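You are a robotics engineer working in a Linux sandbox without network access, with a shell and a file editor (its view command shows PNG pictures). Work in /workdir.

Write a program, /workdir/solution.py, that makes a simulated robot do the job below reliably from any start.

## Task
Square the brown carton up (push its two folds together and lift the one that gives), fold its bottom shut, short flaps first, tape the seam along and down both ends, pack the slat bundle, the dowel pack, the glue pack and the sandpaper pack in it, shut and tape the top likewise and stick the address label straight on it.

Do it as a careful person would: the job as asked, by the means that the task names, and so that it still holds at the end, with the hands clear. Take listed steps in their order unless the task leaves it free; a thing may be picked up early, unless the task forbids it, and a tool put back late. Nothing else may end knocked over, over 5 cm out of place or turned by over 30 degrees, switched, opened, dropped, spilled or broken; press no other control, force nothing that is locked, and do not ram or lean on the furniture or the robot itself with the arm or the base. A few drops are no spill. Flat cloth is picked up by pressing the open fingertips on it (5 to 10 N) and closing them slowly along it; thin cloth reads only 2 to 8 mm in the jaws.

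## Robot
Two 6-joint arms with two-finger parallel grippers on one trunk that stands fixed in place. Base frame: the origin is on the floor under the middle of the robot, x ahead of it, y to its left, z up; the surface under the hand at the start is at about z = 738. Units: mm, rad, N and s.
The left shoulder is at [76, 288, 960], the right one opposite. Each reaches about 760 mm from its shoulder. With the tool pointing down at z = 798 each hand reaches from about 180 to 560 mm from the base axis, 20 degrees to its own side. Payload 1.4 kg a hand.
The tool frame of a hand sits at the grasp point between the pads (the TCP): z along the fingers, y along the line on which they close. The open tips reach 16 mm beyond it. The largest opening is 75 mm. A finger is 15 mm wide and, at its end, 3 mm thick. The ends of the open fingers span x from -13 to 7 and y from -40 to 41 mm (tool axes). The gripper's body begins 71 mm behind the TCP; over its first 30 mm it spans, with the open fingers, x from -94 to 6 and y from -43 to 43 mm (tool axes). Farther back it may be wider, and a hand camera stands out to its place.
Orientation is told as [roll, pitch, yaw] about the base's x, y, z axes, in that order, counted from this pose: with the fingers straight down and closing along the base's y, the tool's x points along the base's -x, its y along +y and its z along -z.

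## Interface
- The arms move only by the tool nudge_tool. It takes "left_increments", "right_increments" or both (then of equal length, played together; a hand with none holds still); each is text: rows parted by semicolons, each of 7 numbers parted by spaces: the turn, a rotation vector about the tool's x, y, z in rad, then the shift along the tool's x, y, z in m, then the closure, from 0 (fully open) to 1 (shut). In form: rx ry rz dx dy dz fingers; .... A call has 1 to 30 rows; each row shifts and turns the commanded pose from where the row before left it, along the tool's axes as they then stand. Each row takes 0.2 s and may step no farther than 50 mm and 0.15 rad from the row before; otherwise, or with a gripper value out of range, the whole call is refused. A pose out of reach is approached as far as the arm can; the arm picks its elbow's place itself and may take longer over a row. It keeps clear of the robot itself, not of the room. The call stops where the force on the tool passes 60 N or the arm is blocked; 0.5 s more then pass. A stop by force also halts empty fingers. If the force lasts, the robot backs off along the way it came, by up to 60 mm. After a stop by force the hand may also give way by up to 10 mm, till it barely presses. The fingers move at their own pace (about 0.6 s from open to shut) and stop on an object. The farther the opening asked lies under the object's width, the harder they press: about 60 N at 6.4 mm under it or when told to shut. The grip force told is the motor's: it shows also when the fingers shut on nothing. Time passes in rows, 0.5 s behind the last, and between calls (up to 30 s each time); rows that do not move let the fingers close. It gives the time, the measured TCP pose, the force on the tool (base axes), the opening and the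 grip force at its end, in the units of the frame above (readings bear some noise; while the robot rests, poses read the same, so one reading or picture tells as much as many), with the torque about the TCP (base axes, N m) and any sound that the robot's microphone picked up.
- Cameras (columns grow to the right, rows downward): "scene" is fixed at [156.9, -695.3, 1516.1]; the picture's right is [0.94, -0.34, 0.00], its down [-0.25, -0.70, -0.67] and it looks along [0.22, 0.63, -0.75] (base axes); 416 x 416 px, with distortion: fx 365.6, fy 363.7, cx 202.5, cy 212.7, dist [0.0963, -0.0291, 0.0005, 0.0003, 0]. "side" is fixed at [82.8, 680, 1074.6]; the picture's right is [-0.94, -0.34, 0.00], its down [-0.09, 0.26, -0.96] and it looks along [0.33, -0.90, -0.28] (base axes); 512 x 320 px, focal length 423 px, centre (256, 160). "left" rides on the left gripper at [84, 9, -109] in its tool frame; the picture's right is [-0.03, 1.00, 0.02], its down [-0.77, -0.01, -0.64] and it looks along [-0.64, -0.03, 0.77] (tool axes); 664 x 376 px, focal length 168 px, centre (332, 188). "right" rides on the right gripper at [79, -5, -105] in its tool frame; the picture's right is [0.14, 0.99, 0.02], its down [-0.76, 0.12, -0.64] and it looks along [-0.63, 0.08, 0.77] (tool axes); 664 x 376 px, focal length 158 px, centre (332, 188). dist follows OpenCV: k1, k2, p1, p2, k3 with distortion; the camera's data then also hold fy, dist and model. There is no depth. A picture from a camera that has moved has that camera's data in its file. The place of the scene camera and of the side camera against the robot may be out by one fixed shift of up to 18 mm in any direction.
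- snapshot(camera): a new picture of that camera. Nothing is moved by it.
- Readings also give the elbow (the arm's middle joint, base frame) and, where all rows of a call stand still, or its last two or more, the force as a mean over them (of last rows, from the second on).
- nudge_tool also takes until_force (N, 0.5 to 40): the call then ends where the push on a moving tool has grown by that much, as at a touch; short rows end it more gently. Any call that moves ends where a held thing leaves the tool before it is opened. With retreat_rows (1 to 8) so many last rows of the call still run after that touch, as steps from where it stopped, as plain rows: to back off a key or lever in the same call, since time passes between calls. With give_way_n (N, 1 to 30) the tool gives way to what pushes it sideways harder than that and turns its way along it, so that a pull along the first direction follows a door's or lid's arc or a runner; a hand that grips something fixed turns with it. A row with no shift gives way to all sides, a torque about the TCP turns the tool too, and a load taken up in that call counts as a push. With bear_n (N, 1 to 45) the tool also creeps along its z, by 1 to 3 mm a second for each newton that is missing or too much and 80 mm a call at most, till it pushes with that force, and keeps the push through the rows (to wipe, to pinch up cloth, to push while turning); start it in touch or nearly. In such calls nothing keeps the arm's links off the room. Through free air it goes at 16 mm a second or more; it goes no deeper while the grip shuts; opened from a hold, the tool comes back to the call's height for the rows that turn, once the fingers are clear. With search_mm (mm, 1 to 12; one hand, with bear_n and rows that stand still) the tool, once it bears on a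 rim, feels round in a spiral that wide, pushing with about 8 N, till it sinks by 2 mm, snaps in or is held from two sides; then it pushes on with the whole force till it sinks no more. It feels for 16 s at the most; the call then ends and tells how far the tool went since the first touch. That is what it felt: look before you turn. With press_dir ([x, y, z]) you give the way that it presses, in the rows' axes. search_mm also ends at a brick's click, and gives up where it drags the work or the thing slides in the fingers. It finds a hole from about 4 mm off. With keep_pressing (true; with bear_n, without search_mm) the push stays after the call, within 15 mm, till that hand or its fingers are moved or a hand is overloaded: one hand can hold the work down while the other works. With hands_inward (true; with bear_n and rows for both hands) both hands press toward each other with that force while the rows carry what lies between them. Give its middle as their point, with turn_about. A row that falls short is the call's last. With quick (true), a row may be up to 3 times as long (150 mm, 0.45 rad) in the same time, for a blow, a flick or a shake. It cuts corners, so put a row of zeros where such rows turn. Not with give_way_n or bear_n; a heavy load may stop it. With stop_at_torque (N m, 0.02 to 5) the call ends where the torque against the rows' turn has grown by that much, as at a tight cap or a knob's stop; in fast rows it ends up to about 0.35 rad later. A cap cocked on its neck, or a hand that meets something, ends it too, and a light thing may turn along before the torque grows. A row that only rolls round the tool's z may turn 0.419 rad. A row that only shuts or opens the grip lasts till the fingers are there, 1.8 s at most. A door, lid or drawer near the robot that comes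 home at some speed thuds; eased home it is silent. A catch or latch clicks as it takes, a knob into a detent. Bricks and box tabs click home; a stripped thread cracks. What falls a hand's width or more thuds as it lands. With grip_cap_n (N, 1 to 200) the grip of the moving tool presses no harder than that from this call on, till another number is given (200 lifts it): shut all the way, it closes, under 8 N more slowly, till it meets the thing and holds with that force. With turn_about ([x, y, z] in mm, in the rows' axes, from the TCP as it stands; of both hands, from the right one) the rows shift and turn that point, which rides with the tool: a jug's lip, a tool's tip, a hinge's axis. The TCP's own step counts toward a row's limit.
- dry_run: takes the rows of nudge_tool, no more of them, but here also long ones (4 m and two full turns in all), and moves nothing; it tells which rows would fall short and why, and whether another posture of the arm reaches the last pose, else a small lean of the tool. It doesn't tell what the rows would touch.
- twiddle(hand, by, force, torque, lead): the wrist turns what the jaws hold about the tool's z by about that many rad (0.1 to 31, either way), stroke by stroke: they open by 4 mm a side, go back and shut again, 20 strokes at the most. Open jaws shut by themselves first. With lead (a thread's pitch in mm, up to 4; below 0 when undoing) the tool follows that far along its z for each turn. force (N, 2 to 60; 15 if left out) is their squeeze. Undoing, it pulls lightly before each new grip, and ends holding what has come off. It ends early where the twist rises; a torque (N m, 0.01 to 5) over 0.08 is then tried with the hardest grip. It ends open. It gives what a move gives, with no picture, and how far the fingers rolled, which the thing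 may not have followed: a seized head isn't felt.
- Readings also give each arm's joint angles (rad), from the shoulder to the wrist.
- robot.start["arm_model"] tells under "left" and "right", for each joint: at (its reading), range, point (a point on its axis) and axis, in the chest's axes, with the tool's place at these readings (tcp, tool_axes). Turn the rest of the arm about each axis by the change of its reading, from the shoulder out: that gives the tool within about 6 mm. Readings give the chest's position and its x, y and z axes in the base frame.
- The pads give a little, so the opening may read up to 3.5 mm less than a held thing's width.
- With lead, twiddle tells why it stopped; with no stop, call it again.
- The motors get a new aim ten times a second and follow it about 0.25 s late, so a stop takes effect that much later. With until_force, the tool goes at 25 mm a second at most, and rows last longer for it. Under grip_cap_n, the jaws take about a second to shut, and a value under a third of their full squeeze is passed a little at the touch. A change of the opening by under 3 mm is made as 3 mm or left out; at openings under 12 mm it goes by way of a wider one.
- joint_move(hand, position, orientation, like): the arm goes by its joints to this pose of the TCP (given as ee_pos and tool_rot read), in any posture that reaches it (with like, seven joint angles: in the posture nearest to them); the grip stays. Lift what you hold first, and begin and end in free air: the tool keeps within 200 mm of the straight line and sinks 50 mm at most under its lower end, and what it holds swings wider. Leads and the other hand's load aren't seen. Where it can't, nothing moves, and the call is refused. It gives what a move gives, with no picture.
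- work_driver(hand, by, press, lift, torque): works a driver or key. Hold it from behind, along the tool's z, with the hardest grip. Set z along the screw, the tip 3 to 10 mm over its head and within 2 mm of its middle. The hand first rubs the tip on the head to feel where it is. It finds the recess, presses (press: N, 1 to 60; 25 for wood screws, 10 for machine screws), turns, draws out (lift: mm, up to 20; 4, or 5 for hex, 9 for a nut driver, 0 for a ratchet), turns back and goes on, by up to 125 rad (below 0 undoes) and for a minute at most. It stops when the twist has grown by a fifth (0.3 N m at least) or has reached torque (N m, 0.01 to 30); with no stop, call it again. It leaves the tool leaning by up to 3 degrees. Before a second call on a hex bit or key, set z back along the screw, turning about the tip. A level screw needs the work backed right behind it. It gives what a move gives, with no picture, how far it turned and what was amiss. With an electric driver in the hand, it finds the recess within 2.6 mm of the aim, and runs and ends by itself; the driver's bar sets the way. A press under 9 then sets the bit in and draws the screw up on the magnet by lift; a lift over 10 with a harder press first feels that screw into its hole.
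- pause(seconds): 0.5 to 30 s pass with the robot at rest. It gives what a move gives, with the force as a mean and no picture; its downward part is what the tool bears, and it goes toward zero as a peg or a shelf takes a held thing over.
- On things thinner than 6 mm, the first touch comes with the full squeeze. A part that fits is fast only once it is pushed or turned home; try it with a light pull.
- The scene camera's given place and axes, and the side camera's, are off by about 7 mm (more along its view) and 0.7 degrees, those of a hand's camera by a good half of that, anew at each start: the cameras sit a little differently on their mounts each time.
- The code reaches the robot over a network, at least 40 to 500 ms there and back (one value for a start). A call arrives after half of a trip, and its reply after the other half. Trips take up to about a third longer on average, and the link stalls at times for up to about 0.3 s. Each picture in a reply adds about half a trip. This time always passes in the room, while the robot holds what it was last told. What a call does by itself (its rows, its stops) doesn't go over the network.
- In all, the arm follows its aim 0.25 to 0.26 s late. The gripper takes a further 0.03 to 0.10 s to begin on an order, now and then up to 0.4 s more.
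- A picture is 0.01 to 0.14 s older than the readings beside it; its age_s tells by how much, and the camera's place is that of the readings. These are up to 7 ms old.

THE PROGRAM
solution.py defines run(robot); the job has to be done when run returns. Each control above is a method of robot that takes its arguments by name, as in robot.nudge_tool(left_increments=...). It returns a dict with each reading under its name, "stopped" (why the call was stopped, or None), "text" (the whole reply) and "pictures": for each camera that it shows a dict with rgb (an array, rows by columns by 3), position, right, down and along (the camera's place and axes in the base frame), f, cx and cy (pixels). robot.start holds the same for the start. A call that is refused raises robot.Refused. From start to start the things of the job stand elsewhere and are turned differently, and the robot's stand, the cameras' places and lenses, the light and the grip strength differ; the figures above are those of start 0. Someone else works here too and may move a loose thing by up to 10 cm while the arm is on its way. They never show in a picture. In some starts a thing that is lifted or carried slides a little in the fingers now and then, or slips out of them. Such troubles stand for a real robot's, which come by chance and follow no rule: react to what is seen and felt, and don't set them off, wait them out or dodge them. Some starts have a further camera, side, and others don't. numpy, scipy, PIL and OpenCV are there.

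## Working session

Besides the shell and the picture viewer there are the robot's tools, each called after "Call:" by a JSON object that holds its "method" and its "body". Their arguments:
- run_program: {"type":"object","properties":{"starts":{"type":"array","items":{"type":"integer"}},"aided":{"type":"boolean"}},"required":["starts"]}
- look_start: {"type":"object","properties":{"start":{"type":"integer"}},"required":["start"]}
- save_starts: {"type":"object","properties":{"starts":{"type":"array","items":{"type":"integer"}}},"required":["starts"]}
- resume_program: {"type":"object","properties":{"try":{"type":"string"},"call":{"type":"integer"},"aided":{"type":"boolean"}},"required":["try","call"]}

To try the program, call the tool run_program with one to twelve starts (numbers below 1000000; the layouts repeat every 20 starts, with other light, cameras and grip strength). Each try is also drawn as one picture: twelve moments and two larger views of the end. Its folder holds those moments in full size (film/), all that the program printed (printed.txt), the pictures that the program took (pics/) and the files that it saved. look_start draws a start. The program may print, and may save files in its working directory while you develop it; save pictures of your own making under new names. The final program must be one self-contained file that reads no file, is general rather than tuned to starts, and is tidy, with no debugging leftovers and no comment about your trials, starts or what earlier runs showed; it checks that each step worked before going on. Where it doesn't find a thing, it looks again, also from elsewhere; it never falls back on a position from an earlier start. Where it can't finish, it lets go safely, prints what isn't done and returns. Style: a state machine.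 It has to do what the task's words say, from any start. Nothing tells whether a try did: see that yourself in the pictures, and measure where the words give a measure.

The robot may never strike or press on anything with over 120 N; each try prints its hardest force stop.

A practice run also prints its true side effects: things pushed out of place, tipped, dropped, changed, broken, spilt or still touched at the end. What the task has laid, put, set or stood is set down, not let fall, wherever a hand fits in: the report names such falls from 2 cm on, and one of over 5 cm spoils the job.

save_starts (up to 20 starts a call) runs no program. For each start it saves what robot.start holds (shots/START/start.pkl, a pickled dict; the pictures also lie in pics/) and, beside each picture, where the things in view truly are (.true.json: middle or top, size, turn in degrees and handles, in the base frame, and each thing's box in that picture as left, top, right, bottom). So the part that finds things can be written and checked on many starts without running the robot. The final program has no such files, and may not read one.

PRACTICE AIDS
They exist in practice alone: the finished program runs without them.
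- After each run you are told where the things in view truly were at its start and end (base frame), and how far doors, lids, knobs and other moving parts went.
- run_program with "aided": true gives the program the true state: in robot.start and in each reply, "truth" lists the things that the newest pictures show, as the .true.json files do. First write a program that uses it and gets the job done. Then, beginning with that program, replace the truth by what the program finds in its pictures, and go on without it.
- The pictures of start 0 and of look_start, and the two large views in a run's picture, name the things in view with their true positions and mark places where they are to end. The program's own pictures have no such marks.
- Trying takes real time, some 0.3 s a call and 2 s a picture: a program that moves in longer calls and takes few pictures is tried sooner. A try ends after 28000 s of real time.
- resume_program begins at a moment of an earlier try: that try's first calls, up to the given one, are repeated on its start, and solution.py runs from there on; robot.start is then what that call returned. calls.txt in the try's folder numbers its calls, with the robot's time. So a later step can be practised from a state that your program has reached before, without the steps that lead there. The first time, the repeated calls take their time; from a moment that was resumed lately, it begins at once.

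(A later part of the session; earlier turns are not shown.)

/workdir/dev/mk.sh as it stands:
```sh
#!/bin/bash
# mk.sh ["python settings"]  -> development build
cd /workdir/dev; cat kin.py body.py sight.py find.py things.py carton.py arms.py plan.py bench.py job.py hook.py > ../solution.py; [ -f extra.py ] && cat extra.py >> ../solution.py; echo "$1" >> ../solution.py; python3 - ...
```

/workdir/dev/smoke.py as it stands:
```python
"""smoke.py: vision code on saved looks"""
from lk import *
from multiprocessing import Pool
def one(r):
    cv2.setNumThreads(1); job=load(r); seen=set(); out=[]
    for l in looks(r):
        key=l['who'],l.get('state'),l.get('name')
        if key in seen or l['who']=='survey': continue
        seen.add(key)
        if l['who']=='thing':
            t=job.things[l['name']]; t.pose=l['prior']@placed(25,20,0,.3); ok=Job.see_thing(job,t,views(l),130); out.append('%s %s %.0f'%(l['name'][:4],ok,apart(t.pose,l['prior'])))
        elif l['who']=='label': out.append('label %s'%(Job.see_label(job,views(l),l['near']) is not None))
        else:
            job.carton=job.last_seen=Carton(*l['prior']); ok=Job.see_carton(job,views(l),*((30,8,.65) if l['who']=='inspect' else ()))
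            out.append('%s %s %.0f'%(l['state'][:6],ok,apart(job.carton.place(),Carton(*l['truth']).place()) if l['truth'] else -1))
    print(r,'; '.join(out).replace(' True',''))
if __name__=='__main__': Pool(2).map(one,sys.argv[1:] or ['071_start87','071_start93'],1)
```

```bash
cd /workdir/dev; sed -n 1,420p job.py
```

```text
# ---------------------------------------------------------------- the job
SHORT, LONG = (0, 2), (1, 3)
END = {"right": 0, "left": 2}           # the carton's side that each hand works on
BROAD = {"right": 3, "left": 1}
FLAP_GRIPS = [pinches(reach - 20, FLAP - 14) for reach in REACH_OF_WALL[::-1]] * 2
BACKING = [(0, -14, gap, 0) for gap in (22, 0, 0, 0, 0, 30)]
TAPING_GRIP = frame((-45, -17.5, -4), turn(EY, rad(-10)) @ turn(EZ, math.pi) @ DOWN)
GRIPS_ON_HANDLE = [(x, -17.5, -3, pitch) for x, pitch in ((-115, -48), (-100, -32), (-85, -15), (-68, 0), (-66, 15), (-66, 30), (-66, 42))]
GRIPS_TO_DRAG = [(x, -17.5, -3, pitch) for x in (-90, -115, -138) for pitch in range(-30, 46, 15)]
GRIPS_ON_ROLL = [(35, 9, 30, pitch) for pitch in range(-60, 61, 20)]
ROLLER = placed(140.5, -49.5, 0, rad(45))
# The roller's way, from the middle of the carton's top: along the seam, up, the gun's tilt, and its push along and up.
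UP_THE_WALL = [(165, -65, 45, 0, 0), (140, -65, 45, 0, 0), (137, -65, 45, -5, 0), (137, -32, 45, -5, 0), (137, -4, 45, -5, 0),
               (143, 8, 45, 0, 0), (140, 36, 45, 0, 0)]
ALONG_THE_TOP = [(106, 36, 40, 0, 0), (106, 11, 40, 0, 0), (106, 13, 40, 0, -4), (68, 13, 40, 0, -4), (25, 13, 40, 0, -4),
                 (-18, 13, 40, 0, -4), (-12, 50, 40, 0, 0)]
# The pads' way as the carton is turned over: out from its end, ahead of its middle and above the table.
TIPPING = [(30, -66, 149), (0, -66, 149), (0, -52, 237), (0, -48, 205), (0, -4, 173), (0, 0, 153), (30, 0, 153)]
LABEL_GRIPS = np.array([placed(-47, -aside * math.sin(slant), 0) @ about(1, rad(dip)) @ about(2, slant) @ frame((0, 0, 0), aim(EX, flip * EY))
                        @ placed(3, 0, -9) for slant in np.radians(range(-75, 76, 15)) for aside in (10, 26) for dip in (32, 25, 38) for flip in (1, -1)])
LABEL_SPOTS = np.array([placed(0, aside, 0, yaw) for aside in (40, -40) for yaw in (0, math.pi)])
HANGING_LABEL = vec(*[(x, y, z) for x, z in ((-5, -35), (10, -80)) for y in (-28, 0, 28)])
LAYING = placed(vec(66, 62, 45, 25, 10, 0), 0, vec(130, 100, 80, 58, 38, 19))
DABS = [(25, 0), (-10, 0), (-42, -22), (-42, 22), (0, 24), (42, 22), (42, -22), (0, -24)]
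MOST_SETBACKS, MOST_VISITS = 6, {"clear_space": 35, "stand_up": 60, "ready_gun": 35, "pack": 40, "recover": 70}


def stroke(angle, deepest, distance, force):
    """Steps that push a flap over and let it back: its angle, the fingertips' distance from its hinge and its face, and their push."""
    first, last = math.degrees(angle), 0.53 * deepest
    return [(first, 58, 22, 0), (first, 58, 0, 0), (first + 12, 60, 0, 0.6 * force), (deepest, distance, 0, force),
            (last, 54, 0, 0), (last, 54, 30, 0)]


def lower_pad(turns):
    return TIP - np.sign(turns[..., 2, 1, None]) * EY * WIDEST / 2


def top_of(carton):
    return carton.pose() @ placed(0, 0, TOP)


def gun_poses(carton, rows, grip=TAPING_GRIP):
    along, up, tilt = np.transpose(rows)[:3]
    return top_of(carton)[..., None, :, :] @ placed(along, 0, up) @ about(0, SQUARE) @ about(2, -np.radians(tilt)) @ inverse(ROLLER) @ grip


def gun_options(carton):
    poses = gun_poses(carton, UP_THE_WALL[::3] + ALONG_THE_TOP[2::3])
    return Options(poses.reshape(-1, *poses.shape[-3:]), 22, np.column_stack([apply(inverse(TAPING_GRIP), GUN_BALLS[:, :3]), GUN_BALLS[:, 3] - 6]))


def taping_options(carton):
    """The right hand's way with the gun, and how the open left one may hold both flaps down meanwhile."""
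    holds = np.array([placed(along, 0, 4, rad(heading)) @ about(1, rad(-tilt)) @ about(2, math.pi * flip) @ frame(-DOWN @ TIP, DOWN)
                      for along in (-72, -84, -96) for heading in (0, -15, 15, 30) for tilt in (0, 12, 24, 36) for flip in (0, 1)])
    return {"right": gun_options(carton),
            "left": Options(np.repeat((top_of(carton) @ holds)[:, None], 5, 1), WIDEST, liking=20 * np.abs(holds[:, 1, 1]) + holds[:, 0, 3] / 4)}


def gun_grips(side, rolls, rows=GRIPS_ON_HANDLE):
    """Grips from above for a gun that rests on this side, and how much each is liked. On its edge it can be taken by its roll too."""
    x, y, up, pitch, roll, flip = np.transpose([(*row, roll, flip) for row in rows + GRIPS_ON_ROLL * (side % 2) for roll in rolls for flip in (0, math.pi)])
    grips = placed(x, y, 0) @ about(0, np.radians(roll - 90 * side)) @ about(1, -np.radians(pitch)) @ placed(0, 0, up, flip) @ frame((0, 0, 0), DOWN)
    return grips, -np.abs(x + 40) / 4 - np.abs(pitch) / 10 - 0.7 * np.abs(roll)


def gun_core(gun):
    """The part of the gun's roll that a hand has to keep off, even while the fingers are about the roll."""
    return [(gun.pose @ placed(35, 9, 0), vec(40, 40, 14))]


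def squaring_poses(place):
    """The hands beside the folds of the flat carton, and the right one pushing it over."""
    lean = lambda tilt: place[..., :3, :3] @ aim((math.sin(rad(tilt)), 0, -math.cos(rad(tilt))), -EY)
    at = lambda x, z, tilt: frame((place @ (x, 0, z, 1))[..., :3] - lean(tilt) @ TIP, lean(tilt))
    return {"left": np.stack([at(-228, 45, 50), at(-228, 0, 50), at(-207, 0, 50)], -3),
            "right": np.stack([at(228, 45, -50), at(228, 0, -50), at(-25, 165, -50)], -3)}


def drawn_out(T):
    return shifted(T, T[..., :3, 2] * (-36, -36, 0))


def pinning_options(spot, holding):
    """The left fingertips pin the label while the right hand draws out from where it holds it; then they go all over it."""
    points = apply(spot, [(50, 0, 70), (25, 0, 0), (25, 0, 0), (-42, 22, 0), (-42, -22, 0)])
    return {"right": Options(np.array([[holding, holding, drawn_out(holding)] + [tool_pose("right", ASIDE)] * 2]), 12),
            "left": Options(tips_at(points, TURNS), liking=-10 * TURNS[:, 2, 2])}


class Job(Bench):
    """The states of the job. Each one looks at how things stand, does one step if that is needed, and names the next state."""

    def __init__(self, robot):
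        super().__init__(robot)
        self.views, self.places = [], {}
        self.strips, self.label_grip, self.label_spot = 0, None, None
        self.label_laid = False         # it lies on the carton, but is still in the fingers
        self.label_stuck = False
        self.visits, self.setbacks, self.interrupted = Counter(), Counter(), None

    def end_in_work(self):
        return "top" if self.carton.other_flaps else "bottom"

    # ------------------------------------------------------------ getting ready
    def survey(self):
        arms = self.arms
        unknown = [(np.eye(4), vec(2000, 2000, 825)), (placed(1550, 0, 0), vec(1000, 2000, 1020))]
        for hand in sorted(HANDS, key=lambda h: -SIDE[h] * arms.tip(h)[1]):
            arms.travel(hand, tool_pose(hand, HOME), unknown)
            arms.grip(hand, 0)
        swing = -0.01 * len(self.views) * np.eye(6)[0]
        for q in SURVEY:
            paths = {h: arms.route(h, tool_pose(h, q + swing), unknown + [(placed(0, -1000 * SIDE[h], 0), vec(2000, 1000, 3000))], True) for h in HANDS}
            arms.move({h: path or arms.aimed[h] for h, path in paths.items()}, step=45)
            self.views += [arms.look(h) for h in HANDS]
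        self.take_stock(self.views)
        self.views = []
        return self.choose_places

    def choose_places(self):
        grid = lambda xs, ys, yaws: placed(*np.transpose(list(itertools.product(xs, ys, [self.floor], np.radians(yaws)))))
        packs, gun = [self.things[name] for name in PACKS], self.things["tape gun"]
        fixed = self.around(*packs)
        borne = lambda places, x, y: np.all([self.on_table((places @ (a, b, 0, 1))[:, :3]) for a in (-x, x) for b in (-y, y)], 0)

        def clear(places, x, y):
            rim = np.array([(a, b, 20, 1) for a in np.linspace(-x, x, 9) for b in np.linspace(-y, y, 5)])
            return np.min([gap_to_box((places @ rim.T).swapaxes(1, 2), *box).min(1) for box in fixed[1:]], 0)

        places = grid(range(320, 441, 20), range(-60, 141, 20), range(-100, -79, 5))
        score = np.min([rate(h, Options(poses), [fixed] * 3) for h, poses in squaring_poses(places).items()]
                       + [clear(places, 205, 136), 100 * borne(places, 240, 45)], 0)
        score -= [apart(T, placed(380, 0, self.floor, -SQUARE)) / 30 + apart(T, self.carton.place()) / 100 for T in places]
        self.places["flat"] = places[score.argmax()]
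        places = grid(range(340, 441, 10), range(-80, 101, 10), range(-80, -54, 5))
        shut = Carton(0, 0, self.floor, 0, other_flaps=SQUARE)
        taping = [rate("right", gun_options(shut.moved(places @ placed(along, aside, 0, aside / 150))), [self.around(*packs, gun)] * 5)
                  for along in (-15, 15) for aside in (-15, 15)]
        score = np.minimum(clear(places, 124, 89) / 3, AMPLE) + np.min(taping, 0).clip(max=12) + 100 * borne(places, 110, 75)
        self.places["work"] = places[np.argmax(score - [apart(T, placed(380, -10, self.floor, rad(-65))) / 8 for T in places])]
        self.places["facing"] = placed(*self.places["work"][:3, 3], rad(-88))
        cleared = copy.copy(self)
        cleared.things = {name: thing for name, thing in self.things.items() if name not in PACKS}
        cleared.carton = shut.moved(self.places["work"])
        self.places["gun"] = min(cleared.easy_spots(0, 10, TAPING_GRIP), key=lambda T: apart(T, gun.pose), default=gun.pose)
        return self.clear_space
    def work_zones(self):
        """Where nothing may lie while the carton is worked on."""
        zones = [(self.places["work"] @ about(2, yaw), vec(180, 125, 0)) for yaw in (0, SQUARE)]
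        if self.carton.pitch and not self.carton.other_flaps:
            zones += [(self.places["flat"] @ placed(0, 15, 0), vec(345, 105, 0))] + [(blend(self.carton.place(), self.places["flat"], s), vec(210 + 15 * s, 140 + 15 * s, 0))
                                                                   for s in (0.3, 0.65, 1)]
        return zones

    def is_handy(self, pack, poses, rating=10):
        """Whether a hand can take the pack from straight above at these poses."""
        grips = pack_grips(pack)[0][:2]
        options = Options(shifted(poses[:, None, None] @ grips[:, None], vec(0, 55)[:, None] * EZ).reshape(-1, 2, 4, 4), self.jaws_for(pack))
        return np.max([rate(h, options, [self.around(pack)] * 2).reshape(-1, 2) for h in HANDS], (0, 2)) > rating

    def shift_pack(self, pack):
        """Takes a pack to a handy place out of the way, or rakes it nearer; tells whether either could be done."""
        in_the_way = not self.is_free(pack, pack.pose, self.work_zones(), -30)
        return self.carry_aside(pack, in_the_way, 20, 540) or self.rake(pack, in_the_way) or self.carry_aside(pack, in_the_way, 6, 570)

    def carry_aside(self, pack, anywhere, margin, reach):
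        zones, (grips, liking) = self.work_zones(), pack_grips(pack)
        goals = placed(*np.transpose(list(itertools.product(range(200, 660, 20), range(-640, 641, 20), [self.floor + pack.half[2]],
                                                            np.radians(range(0, 180, 20))))))
        goals = goals[self.is_free(pack, goals, [(T, half + 8) for T, half in zones], margin) & (goals[:, 1, 3] * pack.pose[1, 3] > -20000)
                      & (np.hypot(goals[:, 0, 3] - 60, np.abs(goals[:, 1, 3]) - 300) < reach)]
        if not len(goals):
            return False
        handy, roomy = self.is_handy(pack, goals, 22), self.is_free(pack, goals, [(T, half + 25) for T, half in zones], 32)
        spares_gun = self.is_free(pack, goals, [(T, half + 45) for T, half in self.things["tape gun"].boxes(self.places["gun"])], margin)
        offsets = (np.unique(goals[:, :3, 3], axis=0) - goals[:, None, :3, 3]) @ goals[:, :3, :2]
        share_of_room = (np.abs(offsets) < pack.half[:2] + 45).all(-1).mean(1)
        cost = (np.linalg.norm(goals[:, :2, 3] - pack.pose[:2, 3], axis=1) + np.hypot(goals[:, 0, 3] - 330, np.abs(goals[:, 1, 3]) - 420) / 2
                + 400 * ~handy + 350 * ~spares_gun + 200 * ~roomy + 600 * share_of_room)
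        order = np.argsort(cost)
        order = order[handy[order] | anywhere]
        order = np.r_[order[:20], order[20::1 + len(order) // 80]]
        if not len(order):
            return False
        goals, cost = np.vstack([goals[order], goals[order] @ about(2, math.pi)]), np.tile(cost[order], 2)
        options, scenes = self.carry_options(pack, grips, liking - cost[:, None] / 40, goals, 55), [self.scene(pack)] * 4
        hand = self.handiest(options, scenes)
        if rate(hand, options[hand], scenes).max() < 11:
            return False
        goal, grip = divmod(self.plan({hand: options[hand]}, scenes, f"move the {pack.name}")[hand], len(grips))
        self.pick(pack, hand, grips[grip], 55)
        self.go({hand: above(hand, goals[goal] @ grips[grip], 55)})
        self.put_down(hand, goals[goal])
        self.visits[pack.name] += 3
        self.check_on(pack, hand)
        return True

    def rake(self, pack, anywhere):
        hand = "left" if pack.pose[1, 3] > 0 else "right"
        inward = (vec(60, 300 * SIDE[hand], 0) - pack.pose[:3, 3]) * (1, 1, 0)
        steps = [turn(EZ, rad(angle)) @ unit(inward) * length for angle in range(-60, 61, 15) for length in range(40, 201, 20)]
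        zones = () if anywhere else self.work_zones()
        steps = [s for s in steps if self.is_free(pack, shifted(pack.pose, np.linspace(s / 2, 1.1 * s, 5)), zones, 12).all()]
        if np.linalg.norm(inward) < 480 or not steps:
            return False
        goal = shifted(pack.pose, min(steps, key=lambda s: abs(np.linalg.norm(inward - s) - 440)))

        def check():
            self.check_on(pack, hand)
            return pack.pose

        axis = np.abs(inward @ pack.pose[:3, :2]).argmax()
        out = -np.sign(inward @ pack.pose[:3, axis]) * np.eye(3)[axis]
        contacts = {hand: (pack.half * out + (pack.half[2] - 16) * EZ, out)}
        if choose(self.shove_options(pack.pose, goal, contacts, 0.45)[0], [self.scene(pack)] * 7)[0] < ENOUGH:
            return False
        self.shove(pack.pose, goal, contacts, 0.45, 0.0, lambda T: self.scene(pack), check)
        pack.pose = goal
        self.visits[pack.name] += 1
        self.examine(pack)
        return True

    def clear_space(self):
        """Takes the packs out of the carton's way, and brings in those that would be hard to reach past it."""
        zones = self.work_zones()
        packs = [self.things[name] for name in PACKS]
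        laid_out = abs(self.carton.shear) < rad(75) or apart(self.carton.place(), self.places["flat"]) < 28
        in_the_way = [pack for pack in packs if self.visits[pack.name] < 10 and not self.is_free(pack, pack.pose, zones, -30)]
        far_off = [pack for pack in packs if laid_out and self.visits[pack.name] < 3 and not self.is_handy(pack, pack.pose[None])]
        if any(self.shift_pack(pack) for pack in in_the_way + far_off):
            return self.clear_space
        return self.square if laid_out else self.lay_out

    def lay_out(self):
        self.slide_carton(self.places["flat"])
        return self.clear_space

    # ------------------------------------------------------------ squaring and standing up
    def square(self):
        if abs(self.carton.shear) < rad(25):
            return self.stand_up
        if self.carton.shear > rad(62):
            self.open_folds()
        self.push_over()
        self.inspect()
        return self.square

    def open_folds(self):
        """Pushes the two folds together, lifts the right one and raises its wall to past upright."""
        arms = self.arms
        poses = squaring_poses(self.carton.place())
        for hand in HANDS:
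            arms.grip(hand, 0)
        self.go({h: poses[h][0] for h in HANDS})
        self.glance()
        place = self.carton.place()
        turns = {h: T[0, :3, :3] for h, T in squaring_poses(place).items()}
        beside = lambda h, out, up: self.touching(h, turns[h], apply(place, (-SIDE[h] * out, 0, up)))
        table = self.feel_table(lambda h, up: beside(h, 226, up))
        wanted = np.clip(table["right"], -2, 3) + (5, 4.2, 6)[int(self.setbacks["square"]) % 3]
        height = wanted + 1
        for _ in range(4):
            arms.move({"left": [beside("left", out, table["left"] - 2) for out in (220, 214, 197)],
                       "right": [beside("right", out, height + up) for out, up in ((224, 14), (214, 0), (197, 0))]}, step=5)
            too_high = arms.tip("right")[2] - self.floor - wanted
            if abs(too_high) < 1.4:
                break
            height -= too_high
        left, right = (arms.tip(h) for h in HANDS)
        span = lambda: np.linalg.norm(arms.tip("right") - arms.tip("left"))
        flat_span, pivot = span(), right - 172 * place[:3, 0] - left

        def let_down(why):
            arms.move({"right": [beside("right", 205, 20), beside("right", 245, 10)]}, step=10)
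            raise Trouble(why)

        def raise_to(angle, force):
            hinge = pivot + left + place[:3, 0] * ((arms.tip("left") - left) @ place[:3, 0])
            tip = hinge + 172 * place[:3, :3] @ (math.cos(rad(angle)), 0, math.sin(rad(angle)))
            arms.move({"right": self.touching("right", turns["right"], tip, force * unit(left - tip))}, step=7)
            if np.linalg.norm(arms.tip("left") - left) > 48 or arms.tip("left")[2] > left[2] + 6:
                let_down("the left fingers have slipped off the fold")
            if force >= 10 and arms.force("right") @ place[:3, 0] < 4:
                let_down("the right fingers have slipped off the fold")

        for angle, force in ((0, 5), (8, 7), (8, 12), (9, 16), (10, 20), (11, 24), (12, 28)):
            raise_to(angle, force)
            if span() < flat_span - 6.5:
                break
        for angle, force in ((22, 10), (35, 6), (50, 4)):
            raise_to(angle, force)
        if span() > flat_span - 20:
            let_down("the fold hasn't given")
        self.carton = self.carton.moved(place @ placed(-87 + 56, 0, 0))._replace(shear=rad(40))
        for angle in (65, 80, 95, 110):
            raise_to(angle, 3)
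        arms.wait(2)
        for angle in (95, 80, 65, 55):
            raise_to(angle, 0)
        self.carton = self.carton.moved(place @ placed(-87 + 55, 0, 0))._replace(shear=rad(39))
        arms.move({h: drawn_back(arms.aimed[h], 40) for h in HANDS})
        self.inspect()
        if self.carton.shear > rad(62):
            raise Trouble("the carton hasn't opened")

    def push_over(self):
        """Takes the lying carton's upper fold between open fingers, and holds it far past square so that it springs back to square."""
        arms = self.arms
        foot_of = lambda carton: carton.place() @ placed(122 - 87 * math.sin(carton.shear), 0, 3)
        tilted = lambda tilt: foot[:3, :3] @ aim((math.sin(rad(tilt)), 0, -math.cos(rad(tilt))), -EY)

        def straddling(angle, force=0.0, out=0.0):
            fold = apply(foot @ about(1, -rad(angle)), (172, 0, -3))
            between_tips = foot[:3, :3] @ (out - 20 - 29 / math.tan(rad(max(angle, 55))), 0, out / 7 - 15)
            return self.touching("right", tilted(-35), fold + between_tips, -force * EZ)

        stopping = lambda out, up: self.touching("left", tilted(48), apply(foot, (-248 - out, 0, up)))
        foot, first = foot_of(self.carton), 90 - math.degrees(self.carton.shear)
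        arms.grip("left", 0)
        arms.grip("right", 50)
        self.go({"right": drawn_back(straddling(first, out=22), 60), "left": stopping(20, 45)})
        self.glance()
        foot = foot_of(self.carton)
        arms.move({"left": [stopping(15, 4), stopping(0, -1)]}, step=15)
        arms.move({"right": [drawn_back(straddling(first, out=22), back) for back in (60, 0)]
                   + [straddling(angle) for angle in np.linspace(first, 116, 10)] + [straddling(116, 7)]}, step=15)
        arms.move({"left": [stopping(40, 15), stopping(130, 55)]}, step=20)
        arms.move({"right": [straddling(angle, 7) for angle in np.linspace(116, 137, 5)]})
        arms.wait(7)
        arms.move({"right": [straddling(angle) for angle in np.linspace(135, 80, 12)] + [drawn_back(straddling(80), 60)]})
        self.carton = self.carton.moved(foot @ placed(-107, 0, 0))._replace(shear=rad(10))

    def stand_up(self):
        """Takes the carton by a long flap and stands it square at its place, with the end in work up."""
        goal, lying = self.places["work"], bool(self.carton.pitch)
        in_place = not lying and apart(self.carton.place(), goal) < 30
        if in_place and (abs(self.carton.shear) < rad(6.5) or self.visits["set square"] >= 8):
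            return self.pack if self.end_in_work() == "top" else self.fold_short
        self.visits["set square"] += in_place
        if not lying and min(self.carton.flap1, self.carton.flap3) > rad(42):
            self.slide_carton(goal)
            return self.stand_up
        tries, jaws, rise = [], 60 if lying else 40, 0 if in_place else 12
        for share in (1.0, 0.7, 0.4):
            for side in LONG[:1] if lying else LONG:
                place = blend(self.carton.place() @ placed(0, -50 * self.carton.pitch, 0), goal, share)
                place[0, 3] = max(place[0, 3], 340 * lying)
                held, opposite = ((inverse(place) @ self.carton.hinge(s))[0, 3] * (not lying) for s in (side, 4 - side))
                place = place @ placed(np.clip(opposite, -18, 18) * in_place, 0, 0)
                stages, flaps = self.carton_way(side, place, rise, 6)
                options = Options(self.pinch_way(flaps, FLAP_GRIPS[side][:, None]), [jaws] * 2 + [4] * 5 + [30] * 2, touching=0)
                scenes = [self.around() + [(T, half + 8) for T, half in stage.boxes([side])] for stage in stages[:1] + stages + stages[-1:]]
                tries += [(rate(h, options, scenes).max(), abs(held) > abs(opposite), h, side, place, options, scenes) for h in HANDS]
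            score, _, hand, side, place, options, scenes = max(tries, key=lambda t: t[0] + 12 * (t[0] >= 15 and t[1] and in_place))
            if score >= 15:
                break
        if lying and score < 12 and apart(self.carton.place(), self.places["facing"]) > 20:
            self.slide_carton(self.places["facing"])
            return self.stand_up
        options = options._replace(liking=-np.abs(FLAP_GRIPS[side][:, 1, 3]) / 12)
        grip = FLAP_GRIPS[side][self.plan({hand: options}, scenes, "move the carton")[hand]]
        way = lambda: self.pinch_way(self.carton_way(side, place, rise, 16)[1], grip)
        path = self.pinch(hand, way, jaws)
        self.arms.move({hand: path[2:-1]}, step=14)
        self.carton = self.carton.moved(place)._replace(pitch=0.0, shear=self.carton.shear / 3)
        self.release(hand)
        self.inspect()
        return self.stand_up

    def carton_way(self, side, place, rise, count):
        """The carton on its way to stand at a place, and the poses of the flap that it is taken by.

        The foot of a lying carton can be dragged but not pushed, so it is brought home before the carton tips over it.
        A standing one is dragged, or carried just clear of the table with the flap bent back so far that its crease bears the weight."""
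        carton, stages, flaps = self.carton, [], []
        first, last = carton.place() @ carton.foot(), place @ carton._replace(pitch=0.0, shear=0.0).foot()
        for s in np.linspace(0, 1, count):
            if carton.pitch:
                share, bend, lift = min(s / 0.65, 1), -28 * (1 - s) ** 0.7, 5 * math.sin(math.pi * s)
            else:
                share, bend, lift = (np.interp(s, (0, 0.2, 0.8, 1), values) for values in ((0, 0, 1, 1), (0, -rise, -rise, 0), (0, rise, rise, 0)))
            stage = carton._replace(pitch=carton.pitch * (1 - s), shear=carton.shear * (1 - share))
            stages.append(stage.moved(blend(first, last, share) @ inverse(stage.foot())).off_the_trunk())
            flaps.append(shifted(stages[-1].hinge(side, carton.angle(side) + rad(bend)), lift * EZ))
        edge = (0, 0, FLAP - 10)
        at_rest = shifted(flaps[0], apply(carton.hinge(side, carton.angle(side)), edge) - apply(flaps[0], edge))
        return stages[:1] + stages, np.array([at_rest] + flaps)

    @staticmethod
    def pinch_way(flaps, grips):
        """The hand's poses while it holds a flap, with its approach before them and its retreat after."""
        poses = flaps @ grips
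        return np.concatenate([drawn_back(poses[..., :1, :, :]), poses, drawn_back(poses[..., -1:, :, :])], -3)

    def pinch(self, hand, way, opening):
        """Takes hold of a flap at the start of a way, which is worked out anew after a last look."""
        self.arms.grip(hand, opening)
        self.go({hand: way()[0]})
        self.glance()
        path = way()
        self.arms.move({hand: path[:2]}, step=12)
        self.arms.grip(hand, 0)
        if not 1.2 < self.arms.width(hand) < 9:
            raise Trouble("the flap isn't between the fingers")
        return path

    def release(self, hand):
        self.arms.grip(hand, 30)
        self.arms.move({hand: drawn_back(self.arms.aimed[hand])})

    # ------------------------------------------------------------ folding
    def fold_short(self):
        """Over-folds the short flaps as far as there is room in the carton, so that they stay down."""
        carton = self.carton
        least = math.degrees(min(carton.flap0, carton.flap2))
        if least > (48 if self.packed or self.visits["overfold"] >= 3 else 78) or max(carton.flap1, carton.flap3) > rad(20):
```

```bash
cd /workdir/dev; python3 - <<'E'
s=open('job.py').read()
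s=s.replace("        return self.clear_space\n    def work_zones","        return self.clear_space\n\n    def work_zones")
open('job.py','w').write(s)
E
grep -n "places" hook.py fake.py | head -20; rm -f /tmp/fake/*/places.pkl; ls extra.py; ./mk.sh "TROUBLES=30"; timeout 500 python3 smoke.py 2>&1 | tail -8
```

```text
hook.py:84:    def choose_places(s):
hook.py:85:        f=FAKE and '/tmp/fake/%d/places.pkl'%s.arms.robot.r.layout
hook.py:86:        if f and os.path.exists(f): s.places=pickle.load(open(f,'rb')); return s.clear_space
hook.py:87:        r=Job.choose_places(s)
hook.py:88:        if f: pickle.dump(s.places,open(f,'wb'))
hook.py:164:            if n=='choose_places': LOG('   floor %.1f'%job.floor,show(job.carton),*[k+xyy(T) for k,T in job.places.items()])
                             ~~~~~~~~~~~^^^^^^^^^^^^^^^^^^^^^^^^^^^^^^^^^^^^^^^^^^^^^^^^^^^^^
    return self._map_async(func, iterable, mapstar, chunksize).get()
           ~~~~~~~~~~~~~~~~~~~~~~~~~~~~~~~~~~~~~~~~~~~~~~~~~~~~~~~^^
    raise self._value
FileNotFoundError: [Errno 2] No such file or directory: '/workdir/runs/071_start87/looks.pkl'
071_start93 slat 93; recove 3; sand 4; glue 85; dowe 2; lay_ou 2; lay_ou 2; square 3; square 3; stand_ 6; stand_ False 200ls: cannot access 'extra.py': No such file or directory
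```

```bash
cd /workdir/dev; sed -n 420,790p job.py
```

```text
        least = math.degrees(min(carton.flap0, carton.flap2))
        if least > (48 if self.packed or self.visits["overfold"] >= 3 else 78) or max(carton.flap1, carton.flap3) > rad(20):
            return self.fold_long
        if least > 48:
            self.overfold(152 - 5 * int(self.setbacks["fold_short"]))
        else:
            self.fold_one(END, 102)
        self.inspect()
        return self.stand_up

    def fold_long(self):
        if min(self.carton.flap1, self.carton.flap3) > rad(42):
            return self.ready_gun
        self.fold_one(BROAD, 92)
        self.inspect()
        return self.fold_long if apart(self.carton.place(), self.places["work"]) < 45 else self.stand_up

    def fold_one(self, sides, deepest):
        """Breaks the crease of one of two opposite flaps. Once both are broken, pushes the higher one down."""
        angles = {side: math.degrees(self.carton.angle(side)) for side in sorted(sides.values())}
        in_the_way = sides is BROAD and min(self.carton.flap0, self.carton.flap2) < rad(84)
        jams = int(self.setbacks["fold_long"]) if in_the_way and max(angles.values()) < 21 else 0
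        stiff = [side for side in angles if (angles[side] < 14 or jams) and self.visits[self.end_in_work(), side] < 2 + jams]
        if not (stiff and (in_the_way and self.crease(stiff, True) or self.crease(stiff, False))):
            self.push_flap(sides, min(HANDS, key=lambda h: angles[sides[h]]), deepest)

    def flap_point(self, side, step):
        return apply(self.carton.hinge(side, rad(step[0])), (5 + step[2], 0, step[1]))

    def approach_flaps(self, sides, strokes):
        """Takes the fingertips to the start of a stroke each, on opposite sides. Gives a hand's poses from one step to another."""
        stages = [self.carton] * len(BACKING)
        for h, side in sides.items():
            stages = [stage.folded([side], max(rad(step[0]), stage.angle(side))) for stage, step in zip(stages, strokes[h])]
        options = {h: Options(tips_at([self.flap_point(sides[h], step) for step in strokes[h]], TURNS)) for h in HANDS}
        scenes = [self.around() + stage.boxes(berth=12 * (sides is END)) for stage in stages]
        if choose(options, scenes)[0] < 14:
            scenes = [self.around() + stage.boxes() for stage in stages]
        turns = {h: TURNS[way] for h, way in self.plan(options, scenes, "fold the flaps").items()}
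        for hand in HANDS:
            self.arms.grip(hand, 0)

        def poses(h, first, last, count):
            return [self.touching(h, turns[h], self.flap_point(sides[h], step), -step[3] * self.carton.hinge(sides[h], rad(step[0]))[:3, 0])
                    for step in np.linspace(first, last, count + 1)[1:]]

        self.go({h: poses(h, strokes[h][0], strokes[h][0], 1)[0] for h in HANDS})
        self.glance()
        return poses

    def push_flap(self, sides, hand, deepest):
        """Pushes a flap down, square to its face and as hard as it takes, while the other hand backs the carton.

        Where the flap binds, the push is eased for a moment, so that the carton's foot can slide and let it come square."""
        arms, backer = self.arms, OTHER[hand]
        strokes = {hand: stroke(self.carton.angle(sides[hand]), deepest, 60, 0), backer: BACKING}
        poses = self.approach_flaps(sides, strokes)
        arms.move({h: poses(h, *strokes[h][:2], 3) for h in HANDS}, step=12)
        hinge, steps = self.carton.hinge(sides[hand]), {h: strokes[h][1] for h in HANDS}
        angle, enough, force, slid = steps[hand][0], deepest - (6 if sides is END else 20), 2.0, np.zeros(3)
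        for _ in range(26):
            goal = min(angle + 17, deepest)
            before, steps = steps, {hand: (goal, 62, 0, force), backer: (*BACKING[1][:3], 0.5 + 0.8 * force * max(math.cos(rad(goal)), 0))}
            arms.move({h: shifted(np.array(poses(h, before[h], steps[h], 3)), slid * (h == hand)) for h in HANDS}, step=12)
            slid = hinge[:3, 0] * np.clip((arms.tip(backer) - self.flap_point(sides[backer], BACKING[1])) @ hinge[:3, 0], -25, 0)
            out, _, up = apply(inverse(hinge), arms.tip(hand) - slid)
            last, angle, on_flap = angle, math.degrees(math.atan2(-out, up)) + 4, math.hypot(out, up) > 33
            LOG("     push %.0f F%.1f -> %.0f r%.0f slid %.0f" % (goal, force, angle, math.hypot(out, up), np.linalg.norm(slid)))
            stalled = force > 10 and angle < last + 1.5
            if angle > (enough if stalled else deepest - 6) or not on_flap:
                break
            force = 3 if stalled else np.clip(force + 0.8 + (goal - angle) / 7, 1, 12)
        arms.wait(5)
        arms.move({h: poses(h, steps[h], strokes[h][4], 9) + poses(h, *strokes[h][4:], 2) for h in HANDS}, step=12)
        if not on_flap or angle < enough:
            raise Trouble("the flap hasn't gone down")
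        self.carton = self.carton.folded([sides[hand]], rad(strokes[hand][-1][0]))

    def overfold(self, deepest):
        """Pushes both short flaps far into the carton at once."""
        strokes = {h: stroke(self.carton.angle(END[h]), deepest, 44, 5) for h in HANDS}
        poses = self.approach_flaps(END, strokes)
        for legs, seconds in (((0, 1, 2), 6), ((3, 4), 0.5)):
            self.arms.move({h: [T for k in legs for T in poses(h, *strokes[h][k:k + 2], (3, 3, 13, 9, 2)[k])] for h in HANDS}, step=12)
            self.arms.wait(seconds)
        self.carton = self.carton.folded(SHORT, rad(0.6 * deepest))
        self.visits["overfold"] += 1

    def crease(self, sides, holding):
        """Bends one of these flaps over between the fingers, if there is room. With holding, the other hand keeps the short flaps down."""
        arms, carton = self.arms, self.carton
        lying = frame((0, 0, 0), turn(EY, rad(47)) @ DOWN) @ placed(52, 0, 26)
        holds = np.array([placed(0, aside, -6) @ about(2, rad(heading + flip)) @ about(0, rad(roll)) @ lying for aside in (0, -25, 25)
                          for heading in (0, -12, 12) for flip in (0, 180) for roll in (0, -15, 15)])
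        tries = []
        for last in (75, 60, 48, 40, 33):
            for side, hand in itertools.product(sides, HANDS):
                angles = np.linspace(carton.angle(side), rad(last), 5)
                stages = [carton.folded(SHORT if side in LONG else [], SQUARE).folded([side], angle) for angle in np.r_[angles[0], angles, 0.55 * angles[-1]]]
                scenes = [self.around() + stage.boxes([side]) for stage in stages]
                options = {hand: Options(self.pinch_way(carton.hinge(side, np.r_[angles, 0.55 * angles[-1]]), FLAP_GRIPS[side][:, None])[:, [*range(6), 7]],
                                         [40] * 2 + [4] * 4 + [30], touching=0)}
                if holding:
                    hold_path = [shifted(top_of(carton) @ holds, up * EZ) for up in (0, 0, 0, 0, 130, 130, 130)]
                    options[OTHER[hand]] = Options(np.stack(hold_path, 1), liking=-np.abs(holds[:, 1, :3]) @ (6, 0, 6))
                    scenes = [self.around() + stage.boxes([side, *SHORT]) for stage in stages]
                tries.append((choose(options, scenes)[0], last, side, hand, options, scenes))
            if max(t[0] for t in tries) >= 14:
                break
        score, last, side, hand, options, scenes = max(tries, key=lambda t: t[0])
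        if score < ENOUGH:
            return False
        ways = self.plan(options, scenes, "crease a flap")
        grip, holder = FLAP_GRIPS[side][ways[hand]], OTHER[hand]

        def bend(first, last, force=5.0):
            flaps = self.carton.hinge(side, np.radians(np.linspace(first, last, 2 + int(abs(last - first) / 4))))
            arms.move({hand: [leaning(hand, flap @ grip, -force * EZ, torque=-0.04 * force * flap[:3, 1]) for flap in flaps]})

        if holding:
            arms.grip(holder, 0)
            self.go({holder: options[holder].poses[ways[holder], -1], hand: options[hand].poses[ways[hand], 0]})
        self.pinch(hand, lambda: self.pinch_way(self.carton.hinge(side, vec(self.carton.angle(side))), grip), 40)
        if holding:
            hold = top_of(self.carton) @ holds[ways[holder]]
            arms.move({holder: [shifted(hold, 60 * EZ), leaning(holder, hold, -4 * EZ, (-52, 0, -26))]}, step=12)
        bend(math.degrees(self.carton.angle(side)), last / 2)
        if holding:
            arms.move({holder: [hold, shifted(hold, 130 * EZ)]}, step=20)
        bend(last / 2, last)
        arms.wait(3)
        bend(last, 0.55 * last, 0)
        self.carton = self.carton.folded([side], rad(0.55 * last)).folded(SHORT if holding else [], rad(86))
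        self.visits[self.end_in_work(), side] += 1
        self.release(hand)
        return True

    # ------------------------------------------------------------ taping
    def ready_gun(self):
        """Sets the carton where it can be taped, and turns the gun on the table till the hand can take it the way round that taping needs."""
        off_its_place = apart(self.carton.place(), self.places["work"])
        if off_its_place >= 45:
            return self.stand_up
        if off_its_place > 10 and choose(taping_options(self.carton), self.taping_scenes())[0] < ENOUGH:
            self.slide_carton(self.places["work"])
            return self.fold_long
        gun = self.things["tape gun"]
        self.examine(gun)
        if side_of(gun.pose):
            self.right_gun()
        elif self.ease_of(TAPING_GRIP, gun.pose[None])[0] < 12 or apart(gun.resting(self.floor), SIDES[0]) > 3:
            self.shift_gun(self.easy_spots(0, 10, TAPING_GRIP))
        else:
            return self.tape
        return self.ready_gun

    def ease_of(self, grip, poses):
        """How well the gun can be taken with a grip and lifted, at each of these poses."""
        return rate("right", Options(shifted(poses[:, None] @ grip, vec(0, 110)[:, None] * EZ), 40), [self.scene(self.things["tape gun"])] * 2)

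    def gun_spots(self, side, degrees, margin=25):
        """Free places for the gun to rest on this side, turned in steps of so many degrees."""
        gun = self.things["tape gun"]
        x, y, yaw = np.transpose(list(itertools.product(range(200, 561, 40), range(-620, -199, 40), np.radians(range(-180, 180, degrees)))))
        spots = placed(x, y, self.floor + gun.half[2], yaw + yaw_of(gun.pose)) @ SIDES[side]
        return spots[self.is_free(gun, spots, self.work_zones(), margin)]

    def easy_spots(self, side, degrees, grip):
        """Those of the free places at which the gun is easily taken with this grip; tighter ones if there are none."""
        for margin, ease in ((25, 24), (10, 24), (10, 16), (2, 14)):
            spots = self.gun_spots(side, degrees, margin)
            spots = spots[self.ease_of(grip, spots) >= ease] if len(spots) else spots
            if len(spots):
                break
        return spots

    def spots_near_gun(self):
        """Places a short way off at which the gun has more room than now."""
        gun = self.things["tape gun"]
        steps = [turn(EZ, rad(heading)) @ (length * EX) for heading in range(0, 360, 20) for length in (60, 120)]
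        spots = np.array([placed(*(gun.pose[:3, 3] + step)[:2], self.floor + gun.half[2], yaw_of(gun.pose) + rad(turned))
                          for step in steps for turned in (0, -25, 25)]) @ SIDES[side_of(gun.pose)]
        return spots[self.is_free(gun, spots, margin=15)]

    def grips_on_gun(self, grips, liking):
        """The best of these grips by which the gun can be taken where it is, how much each is liked, and what the hand keeps off then.
        Where the gun is hemmed in, the hand may use up the margin round the other things."""
        gun = self.things["tape gun"]
        options = Options(np.stack([above("right", gun.pose @ grips, 55), gun.pose @ grips], 1), self.jaws_for(gun) - 8, liking=liking)
        for slack in (0, 3, 6, 8):
            scene = [Solid(box[0], box[1] - slack) if isinstance(box, Solid) else box for box in self.scene(gun)] + gun_core(gun)
            scores = rate("right", options, [scene] * 2)
            if scores.max() >= ENOUGH:
                break
        LOG("     slack", slack, (scores >= ENOUGH).sum())
        best = np.argsort(-scores)[:np.clip((scores >= ENOUGH).sum(), 1, 40)]
        return grips[best], liking[best], scene

    def shift_gun(self, goals):
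        """Moves the gun close over the table to the nearest of these goals that it can get to, or else toward them."""
        gun = self.things["tape gun"]
        if not len(goals):
            raise Trouble("there is no room to turn the tape gun")
        side = side_of(gun.pose)
        grips, liking, scene = self.grips_on_gun(*gun_grips(side, (0, -15, 15, -28, 28, -38, 38), GRIPS_ON_HANDLE + GRIPS_TO_DRAG))
        scenes = [scene] * 2 + [self.scene(gun)] * 2
        nearest = min(goals, key=lambda goal: apart(gun.pose, goal))
        for goals, wanted in ((goals, gun.pose), (self.gun_spots(side, 30), nearest), (self.spots_near_gun(), nearest)):
            if not len(goals):
                continue
            ends = [self.in_the_open(gun, pose) for pose in (gun.pose, *goals)]
            ways = np.array([[blend(ends[0], end, s) for s in np.linspace(0, 1, 13)] for end in ends[1:]])
            gaps = self.room_round(gun, ways)
            clear = (gaps > np.minimum(gaps[:, :1] - 3, 8)).all(1)
            cost = np.array([apart(wanted, goal) / 25 for goal in goals]) * (1 if wanted is gun.pose else 8)
            options = self.carry_options(gun, grips, liking - cost[:, None] + np.outer(~clear, 2 * liking - 15), goals, 55)["right"]
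            if rate("right", options, scenes).max() >= ENOUGH:
                break
        else:
            self.rake_gun()
            return
        goal, grip = divmod(self.plan({"right": options}, scenes, "move the tape gun")["right"], len(grips))
        rise = 15 if clear[goal] else 100
        self.pick(gun, "right", grips[grip], rise)
        grip = self.held["right"][1]
        way = shifted(ways[goal] @ grip, rise * EZ)
        q, margin = joints_for("right", way)
        balls = arm_balls("right", q, 30, self.arms.carried["right"])
        if margin.min() > 0.03 and np.minimum(gap_to_self("right", balls), gap_to_boxes(balls, self.scene())).min() > 0:
            self.arms.move({"right": way}, step=15)
        else:
            self.go({"right": above("right", ways[goal, -1] @ grip, 55)})
        self.arms.move({"right": [above("right", T @ grip, up) for T, up in ((ways[goal, -1], min(rise, 55)), (ways[goal, -1], 15))]}, step=15)
        self.put_down("right", goals[goal], 15)

    def rake_gun(self):
        """Pushes the gun by its roll, with the fingertips, to where there is more room round it and the hand gets at it."""
        gun, tries = self.things["tape gun"], []
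        start, scene = placed(*apply(gun.pose, (35, 9, 0))[:2], self.floor + 30), self.scene(gun) + gun_core(gun)
        for heading, askew, length in itertools.product(range(0, 360, 20), (0, -25, 25), (50, 90)):
            step, out = turn(EZ, rad(heading)) @ (length * EX), turn(EZ, rad(heading + askew)) @ -EX
            way, contacts = shifted(gun.pose, np.linspace(0 * step, step, 5)), {"right": (54 * out, out)}
            gaps, far = self.room_round(gun, way, 60.0), np.hypot(*(way[-1, :2, 3] - (380, -380)))
            if gaps.min() > min(gaps[0] - 6, 8) and out @ gun.pose[:3, 0] > -0.5 and self.on_table(way[-1, :3, 3], 70):
                score = choose(self.shove_options(start, shifted(start, step), contacts, 0.45)[0], [scene] * 7)[0]
                tries.append((score >= ENOUGH, gaps[-1] - far / 4 - abs(askew) / 3, step, contacts))
        if not tries:
            raise Trouble("there is no room to move the tape gun")
        step, contacts = max(tries, key=lambda t: t[:2])[2:]

        def check():
            self.check_on(gun, "right")
            return start

        self.shove(start, shifted(start, step), contacts, 0.45, 0.0, lambda T: scene, check)
        gun.pose = shifted(gun.pose, step)

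    def right_gun(self):
        """Gives the fallen gun a quarter turn toward its plate: it is set down so far tilted that it sinks the rest of the way."""
        arms, gun = self.arms, self.things["tape gun"]
        side = side_of(gun.pose)
        after, share = (3, 0.85) if side == 2 else (0, 0.6)
        (grips, liking), scenes = gun_grips(side, [0]), [self.scene(gun) + gun_core(gun)] * 2 + [self.scene(gun)] * 3
        for margin in (35, 12):
            spots = self.gun_spots(after, 20, margin)
            goals = spots @ inverse(SIDES[after]) @ frame(23 * EZ, blend(SIDES[side], SIDES[after], share)[:3, :3])
            first, last = np.tile(gun.pose @ grips, (len(goals), 1, 1)), (goals[:, None] @ grips).reshape(-1, 4, 4)
            options = Options(np.stack([above("right", first, 90), first, shifted(last, 70 * EZ), last, drawn_back(last)], 1), self.jaws_for(gun),
                              liking=np.add.outer([-apart(gun.pose, goal) / 60 for goal in goals], liking).ravel())
            if len(goals) and rate("right", options, scenes).max() >= ENOUGH:
                break
        else:
            self.shift_gun(self.easy_spots(side, 20, grips[liking.argmax()]))
            return
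        goal, grip = divmod(self.plan({"right": options}, scenes, "turn the tape gun over")["right"], len(grips))
        self.pick(gun, "right", grips[grip], 90)
        last = goals[goal] @ self.held["right"][1]
        self.go({"right": shifted(last, 70 * EZ)})
        arms.move({"right": shifted(last, 10 * EZ)}, step=15)
        PEEK(self, "scene", "right")
        self.put_down("right", goals[goal], 10)
        arms.move({"right": drawn_back(last, 70)}, step=10)
        PEEK(self, "scene", "right")
        gun.pose = spots[goal]

    def taping_scenes(self):
        return [self.around(self.things["tape gun"]) + self.carton.folded(range(4), SQUARE).boxes()] * 5

    def tape(self):
        """Runs a strip up the right end and along the seam to past its middle, while the left hand holds the flaps down."""
        arms, gun = self.arms, self.things["tape gun"]
        way = self.plan(taping_options(self.carton), self.taping_scenes(), "tape the seam")["left"]
        holding = lambda: taping_options(self.carton)["left"].poses[way, 0]
        self.pick(gun, "right", TAPING_GRIP, 110)
        grip = self.held["right"][1]
        arms.grip("left", WIDEST)
        self.go({"right": gun_poses(self.carton, [(180, -20, 45)], grip)[0], "left": shifted(holding(), 80 * EZ)})
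        self.glance()
        hold, spring = holding(), 0 if self.carton.is_shut() else 6
        arms.move({"left": [shifted(hold, 65 * EZ)] + [leaning("left", hold, -force * EZ, TIP) for force in (spring, 14)]}, step=12)
        if abs(arms.tip("left")[2] - top_of(self.carton)[2, 3]) > 20:
            raise Trouble("the fingers don't hold the flaps down")
        self.carton = self.carton.folded(range(4), SQUARE)
        self.glance()
        top, roller, trim = top_of(self.carton), (inverse(grip) @ ROLLER)[:3, 3], np.zeros(3)
        for row in UP_THE_WALL + ALONG_THE_TOP:
            pose, push = shifted(gun_poses(self.carton, [row], grip)[0], top[:3, :3] @ trim), top[:3, :3] @ (row[3], 0, row[4])
            arms.move({"right": leaning("right", pose, push, roller), "left": leaning("left", hold, push * (-0.8, -0.8, 0) - 14 * EZ, TIP)}, step=10)
            miss = apply(inverse(top) @ arms.pose("right"), roller) - (row[0], 0, row[1])
            trim = np.clip((miss[0] if row[3] and row[1] < -20 else trim[0], trim[1] - 0.6 * miss[1], miss[2] if row[4] else trim[2]),
                           (-9, -20, -9), (6, 20, 6))
            LOG("     roll", row[:2], apply(inverse(top) @ arms.pose("right"), roller), trim, apply(inverse(top), arms.tip("left")))
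            if row[4] and miss[2] < -18:
                arms.move({"right": [shifted(arms.pose("right"), top[:3, :3] @ (12, 0, up)) for up in (0, 70)]}, step=10)
                break
        arms.move({"left": [hold, shifted(hold, 70 * EZ)]})
        self.go({"right": shifted(gun.pose @ grip, 110 * EZ)})
        self.put_down("right", gun.pose)
        return self.check_tape

    def check_tape(self):
        """Looks for tape from the middle of the seam to down the right end; it is redder than the card beside it."""
        self.inspect()
        if not self.carton.is_shut():
            return self.fold_long
        top, eyes = top_of(self.carton), []
        way, aside = np.meshgrid((10, 30, 50, 70, 90, 110, 138, 158), (-10, -5, 0, 5, 10, -50, -42, 42, 50))
        seen = taped = np.zeros(way.shape[1], bool)
        while len(eyes) < 3 and not taped.all():
            self.take_view("right", apply(top, (100, 0, -15)), (230, 340), unlike=eyes, facing=top[:3, 0])
            view = self.arms.look("right")
            pixels = view.project(apply(top, np.stack([np.minimum(way, 124), aside, np.minimum(124 - way, 0)], -1)))
            redness, shown = view.colours(pixels) @ (1, 0, -1), view.shows(pixels).all(0)
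            seen, taped = seen | shown, taped | shown & (np.median(redness[:5], 0) - np.median(redness[5:], 0) > 0.18)
            eyes.append(view.pose[:3, 3])
            LOG("   tape", 100 * (np.median(redness[:5], 0) - np.median(redness[5:], 0)), "unseen", (~shown).sum(), apply(inverse(top), eyes[-1]), "BARE" * int((seen & ~taped).any()))
        bare = seen & ~taped
        self.visits["strip", self.strips] += 1
        if bare.any() and self.visits["strip", self.strips] < 4:
            return self.ready_gun
        if bare.any():
            print("Not done: a strip of tape has a gap.")
        self.strips += 1
        return {2: self.tip_over, 4: self.return_gun}.get(self.strips, self.turn_round)

    def turn_round(self):
        """Turns the shut carton, stroke by stroke, till its other end is on the right."""
        goal = self.places["work"] @ about(2, math.pi)
        if apart(self.carton.place(), goal) < 35:
            self.carton = self.last_seen = self.carton.moved(self.carton.place() @ about(2, math.pi))
            return self.ready_gun
        left = wrap(yaw_of(goal) - self.carton.yaw)
        self.slide_carton(goal @ about(2, left / math.ceil(abs(left) / rad(100) + 1e-6) - left))
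        return self.turn_round

    def return_gun(self):
        gun = self.things["tape gun"]
        self.examine(gun)
        if apart(gun.pose, gun.home) < 35:
            return self.take_label
        if side_of(gun.pose):
            self.right_gun()
        else:
            self.shift_gun(shifted(gun.home @ about(2, np.radians((0, -6, 6))), vec((0, 0, 0), (-12, 0, 0))[:, None]).reshape(-1, 4, 4))
        return self.return_gun

    # ------------------------------------------------------------ turning over and packing
    def tip_over(self):
        """Lifts the carton by its ends, off its middle, between the pads of the lower fingers, so that it swings onto its side."""
        arms, place, facing = self.arms, self.carton.place(), self.places["facing"]
        if self.carton.other_flaps:
```

```bash
cd /workdir/dev; cat smoke.py; ls -la ../runs/*/looks.pkl | tail -30; ls ../cache | head
```

```text
"""smoke.py: vision code on saved looks"""
from lk import *
from multiprocessing import Pool
def one(r):
    cv2.setNumThreads(1); job=load(r); seen=set(); out=[]
    for l in looks(r):
        key=l['who'],l.get('state'),l.get('name')
        if key in seen or l['who']=='survey': continue
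        seen.add(key)
        if l['who']=='thing':
            t=job.things[l['name']]; t.pose=l['prior']@placed(25,20,0,.3); ok=Job.see_thing(job,t,views(l),130); out.append('%s %s %.0f'%(l['name'][:4],ok,apart(t.pose,l['prior'])))
        elif l['who']=='label': out.append('label %s'%(Job.see_label(job,views(l),l['near']) is not None))
        else:
            job.carton=job.last_seen=Carton(*l['prior']); ok=Job.see_carton(job,views(l),*((30,8,.65) if l['who']=='inspect' else ()))
            out.append('%s %s %.0f'%(l['state'][:6],ok,apart(job.carton.place(),Carton(*l['truth']).place()) if l['truth'] else -1))
    print(r,'; '.join(out).replace(' True',''))
if __name__=='__main__': Pool(2).map(one,sys.argv[1:] or ['071_start87','071_start93'],1)
-rw-r--r-- 1 agent agent 32077555 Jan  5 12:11 ../runs/076_start118/looks.pkl
-rw-r--r-- 1 agent agent 18536030 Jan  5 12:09 ../runs/076_start15/looks.pkl
-rw-r--r-- 1 agent agent 16232541 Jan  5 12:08 ../runs/076_start6/looks.pkl
-rw-r--r-- 1 agent agent  8649518 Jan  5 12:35 ../runs/077_start118/looks.pkl
-rw-r--r-- 1 agent agent 18910104 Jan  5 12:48 ../runs/078_start15/looks.pkl
-rw-r--r-- 1 agent agent 18670369 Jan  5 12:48 ../runs/078_start18/looks.pkl
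-rw-r--r-- 1 agent agent 14804724 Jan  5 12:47 ../runs/078_start6/looks.pkl
-rw-r--r-- 1 agent agent 32318956 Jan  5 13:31 ../runs/079_start10/looks.pkl
-rw-r--r-- 1 agent agent 24762676 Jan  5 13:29 ../runs/079_start12/looks.pkl
-rw-r--r-- 1 agent agent 28514749 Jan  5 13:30 ../runs/079_start18/looks.pkl
-rw-r--r-- 1 agent agent 20601986 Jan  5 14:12 ../runs/080_start118/looks.pkl
-rw-r--r-- 1 agent agent 18241371 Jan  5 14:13 ../runs/080_start12/looks.pkl
-rw-r--r-- 1 agent agent 16683708 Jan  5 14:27 ../runs/081_start12/looks.pkl
-rw-r--r-- 1 agent agent 15995775 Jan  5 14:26 ../runs/081_start3/looks.pkl
-rw-r--r-- 1 agent agent 16414142 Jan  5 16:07 ../runs/083_start123/looks.pkl
-rw-r--r-- 1 agent agent 20350013 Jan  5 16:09 ../runs/083_start149/looks.pkl
-rw-r--r-- 1 agent agent  4235570 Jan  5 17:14 ../runs/085_start142/looks.pkl
-rw-r--r-- 1 agent agent        5 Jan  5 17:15 ../runs/086_start142/looks.pkl
-rw-r--r-- 1 agent agent  1402282 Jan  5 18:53 ../runs/088_start156/looks.pkl
-rw-r--r-- 1 agent agent 23359081 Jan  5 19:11 ../runs/089_start154/looks.pkl
-rw-r--r-- 1 agent agent 19525400 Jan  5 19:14 ../runs/089_start169/looks.pkl
-rw-r--r-- 1 agent agent 17262429 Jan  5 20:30 ../runs/090_start147/looks.pkl
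-rw-r--r-- 1 agent agent 11555530 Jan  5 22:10 ../runs/092_start195/looks.pkl
-rw-r--r-- 1 agent agent 15027044 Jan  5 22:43 ../runs/093_start198/looks.pkl
-rw-r--r-- 1 agent agent 32432475 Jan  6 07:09 ../runs/095_start218/looks.pkl
-rw-r--r-- 1 agent agent  1494337 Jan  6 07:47 ../runs/096_start218/looks.pkl
-rw-r--r-- 1 agent agent  1513657 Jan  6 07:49 ../runs/097_start218/looks.pkl
-rw-r--r-- 1 agent agent  6350064 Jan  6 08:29 ../runs/098_start214/looks.pkl
-rw-r--r-- 1 agent agent  5165346 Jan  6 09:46 ../runs/100_start234/looks.pkl
-rw-r--r-- 1 agent agent  5314920 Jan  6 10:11 ../runs/101_start235/looks.pkl
0.pkl
056_start20.pkl
056_start21.pkl
056_start22.pkl
057_start21.pkl
057_start22.pkl
057_start4.pkl
058_start10.pkl
058_start6.pkl
059_start26.pkl
```

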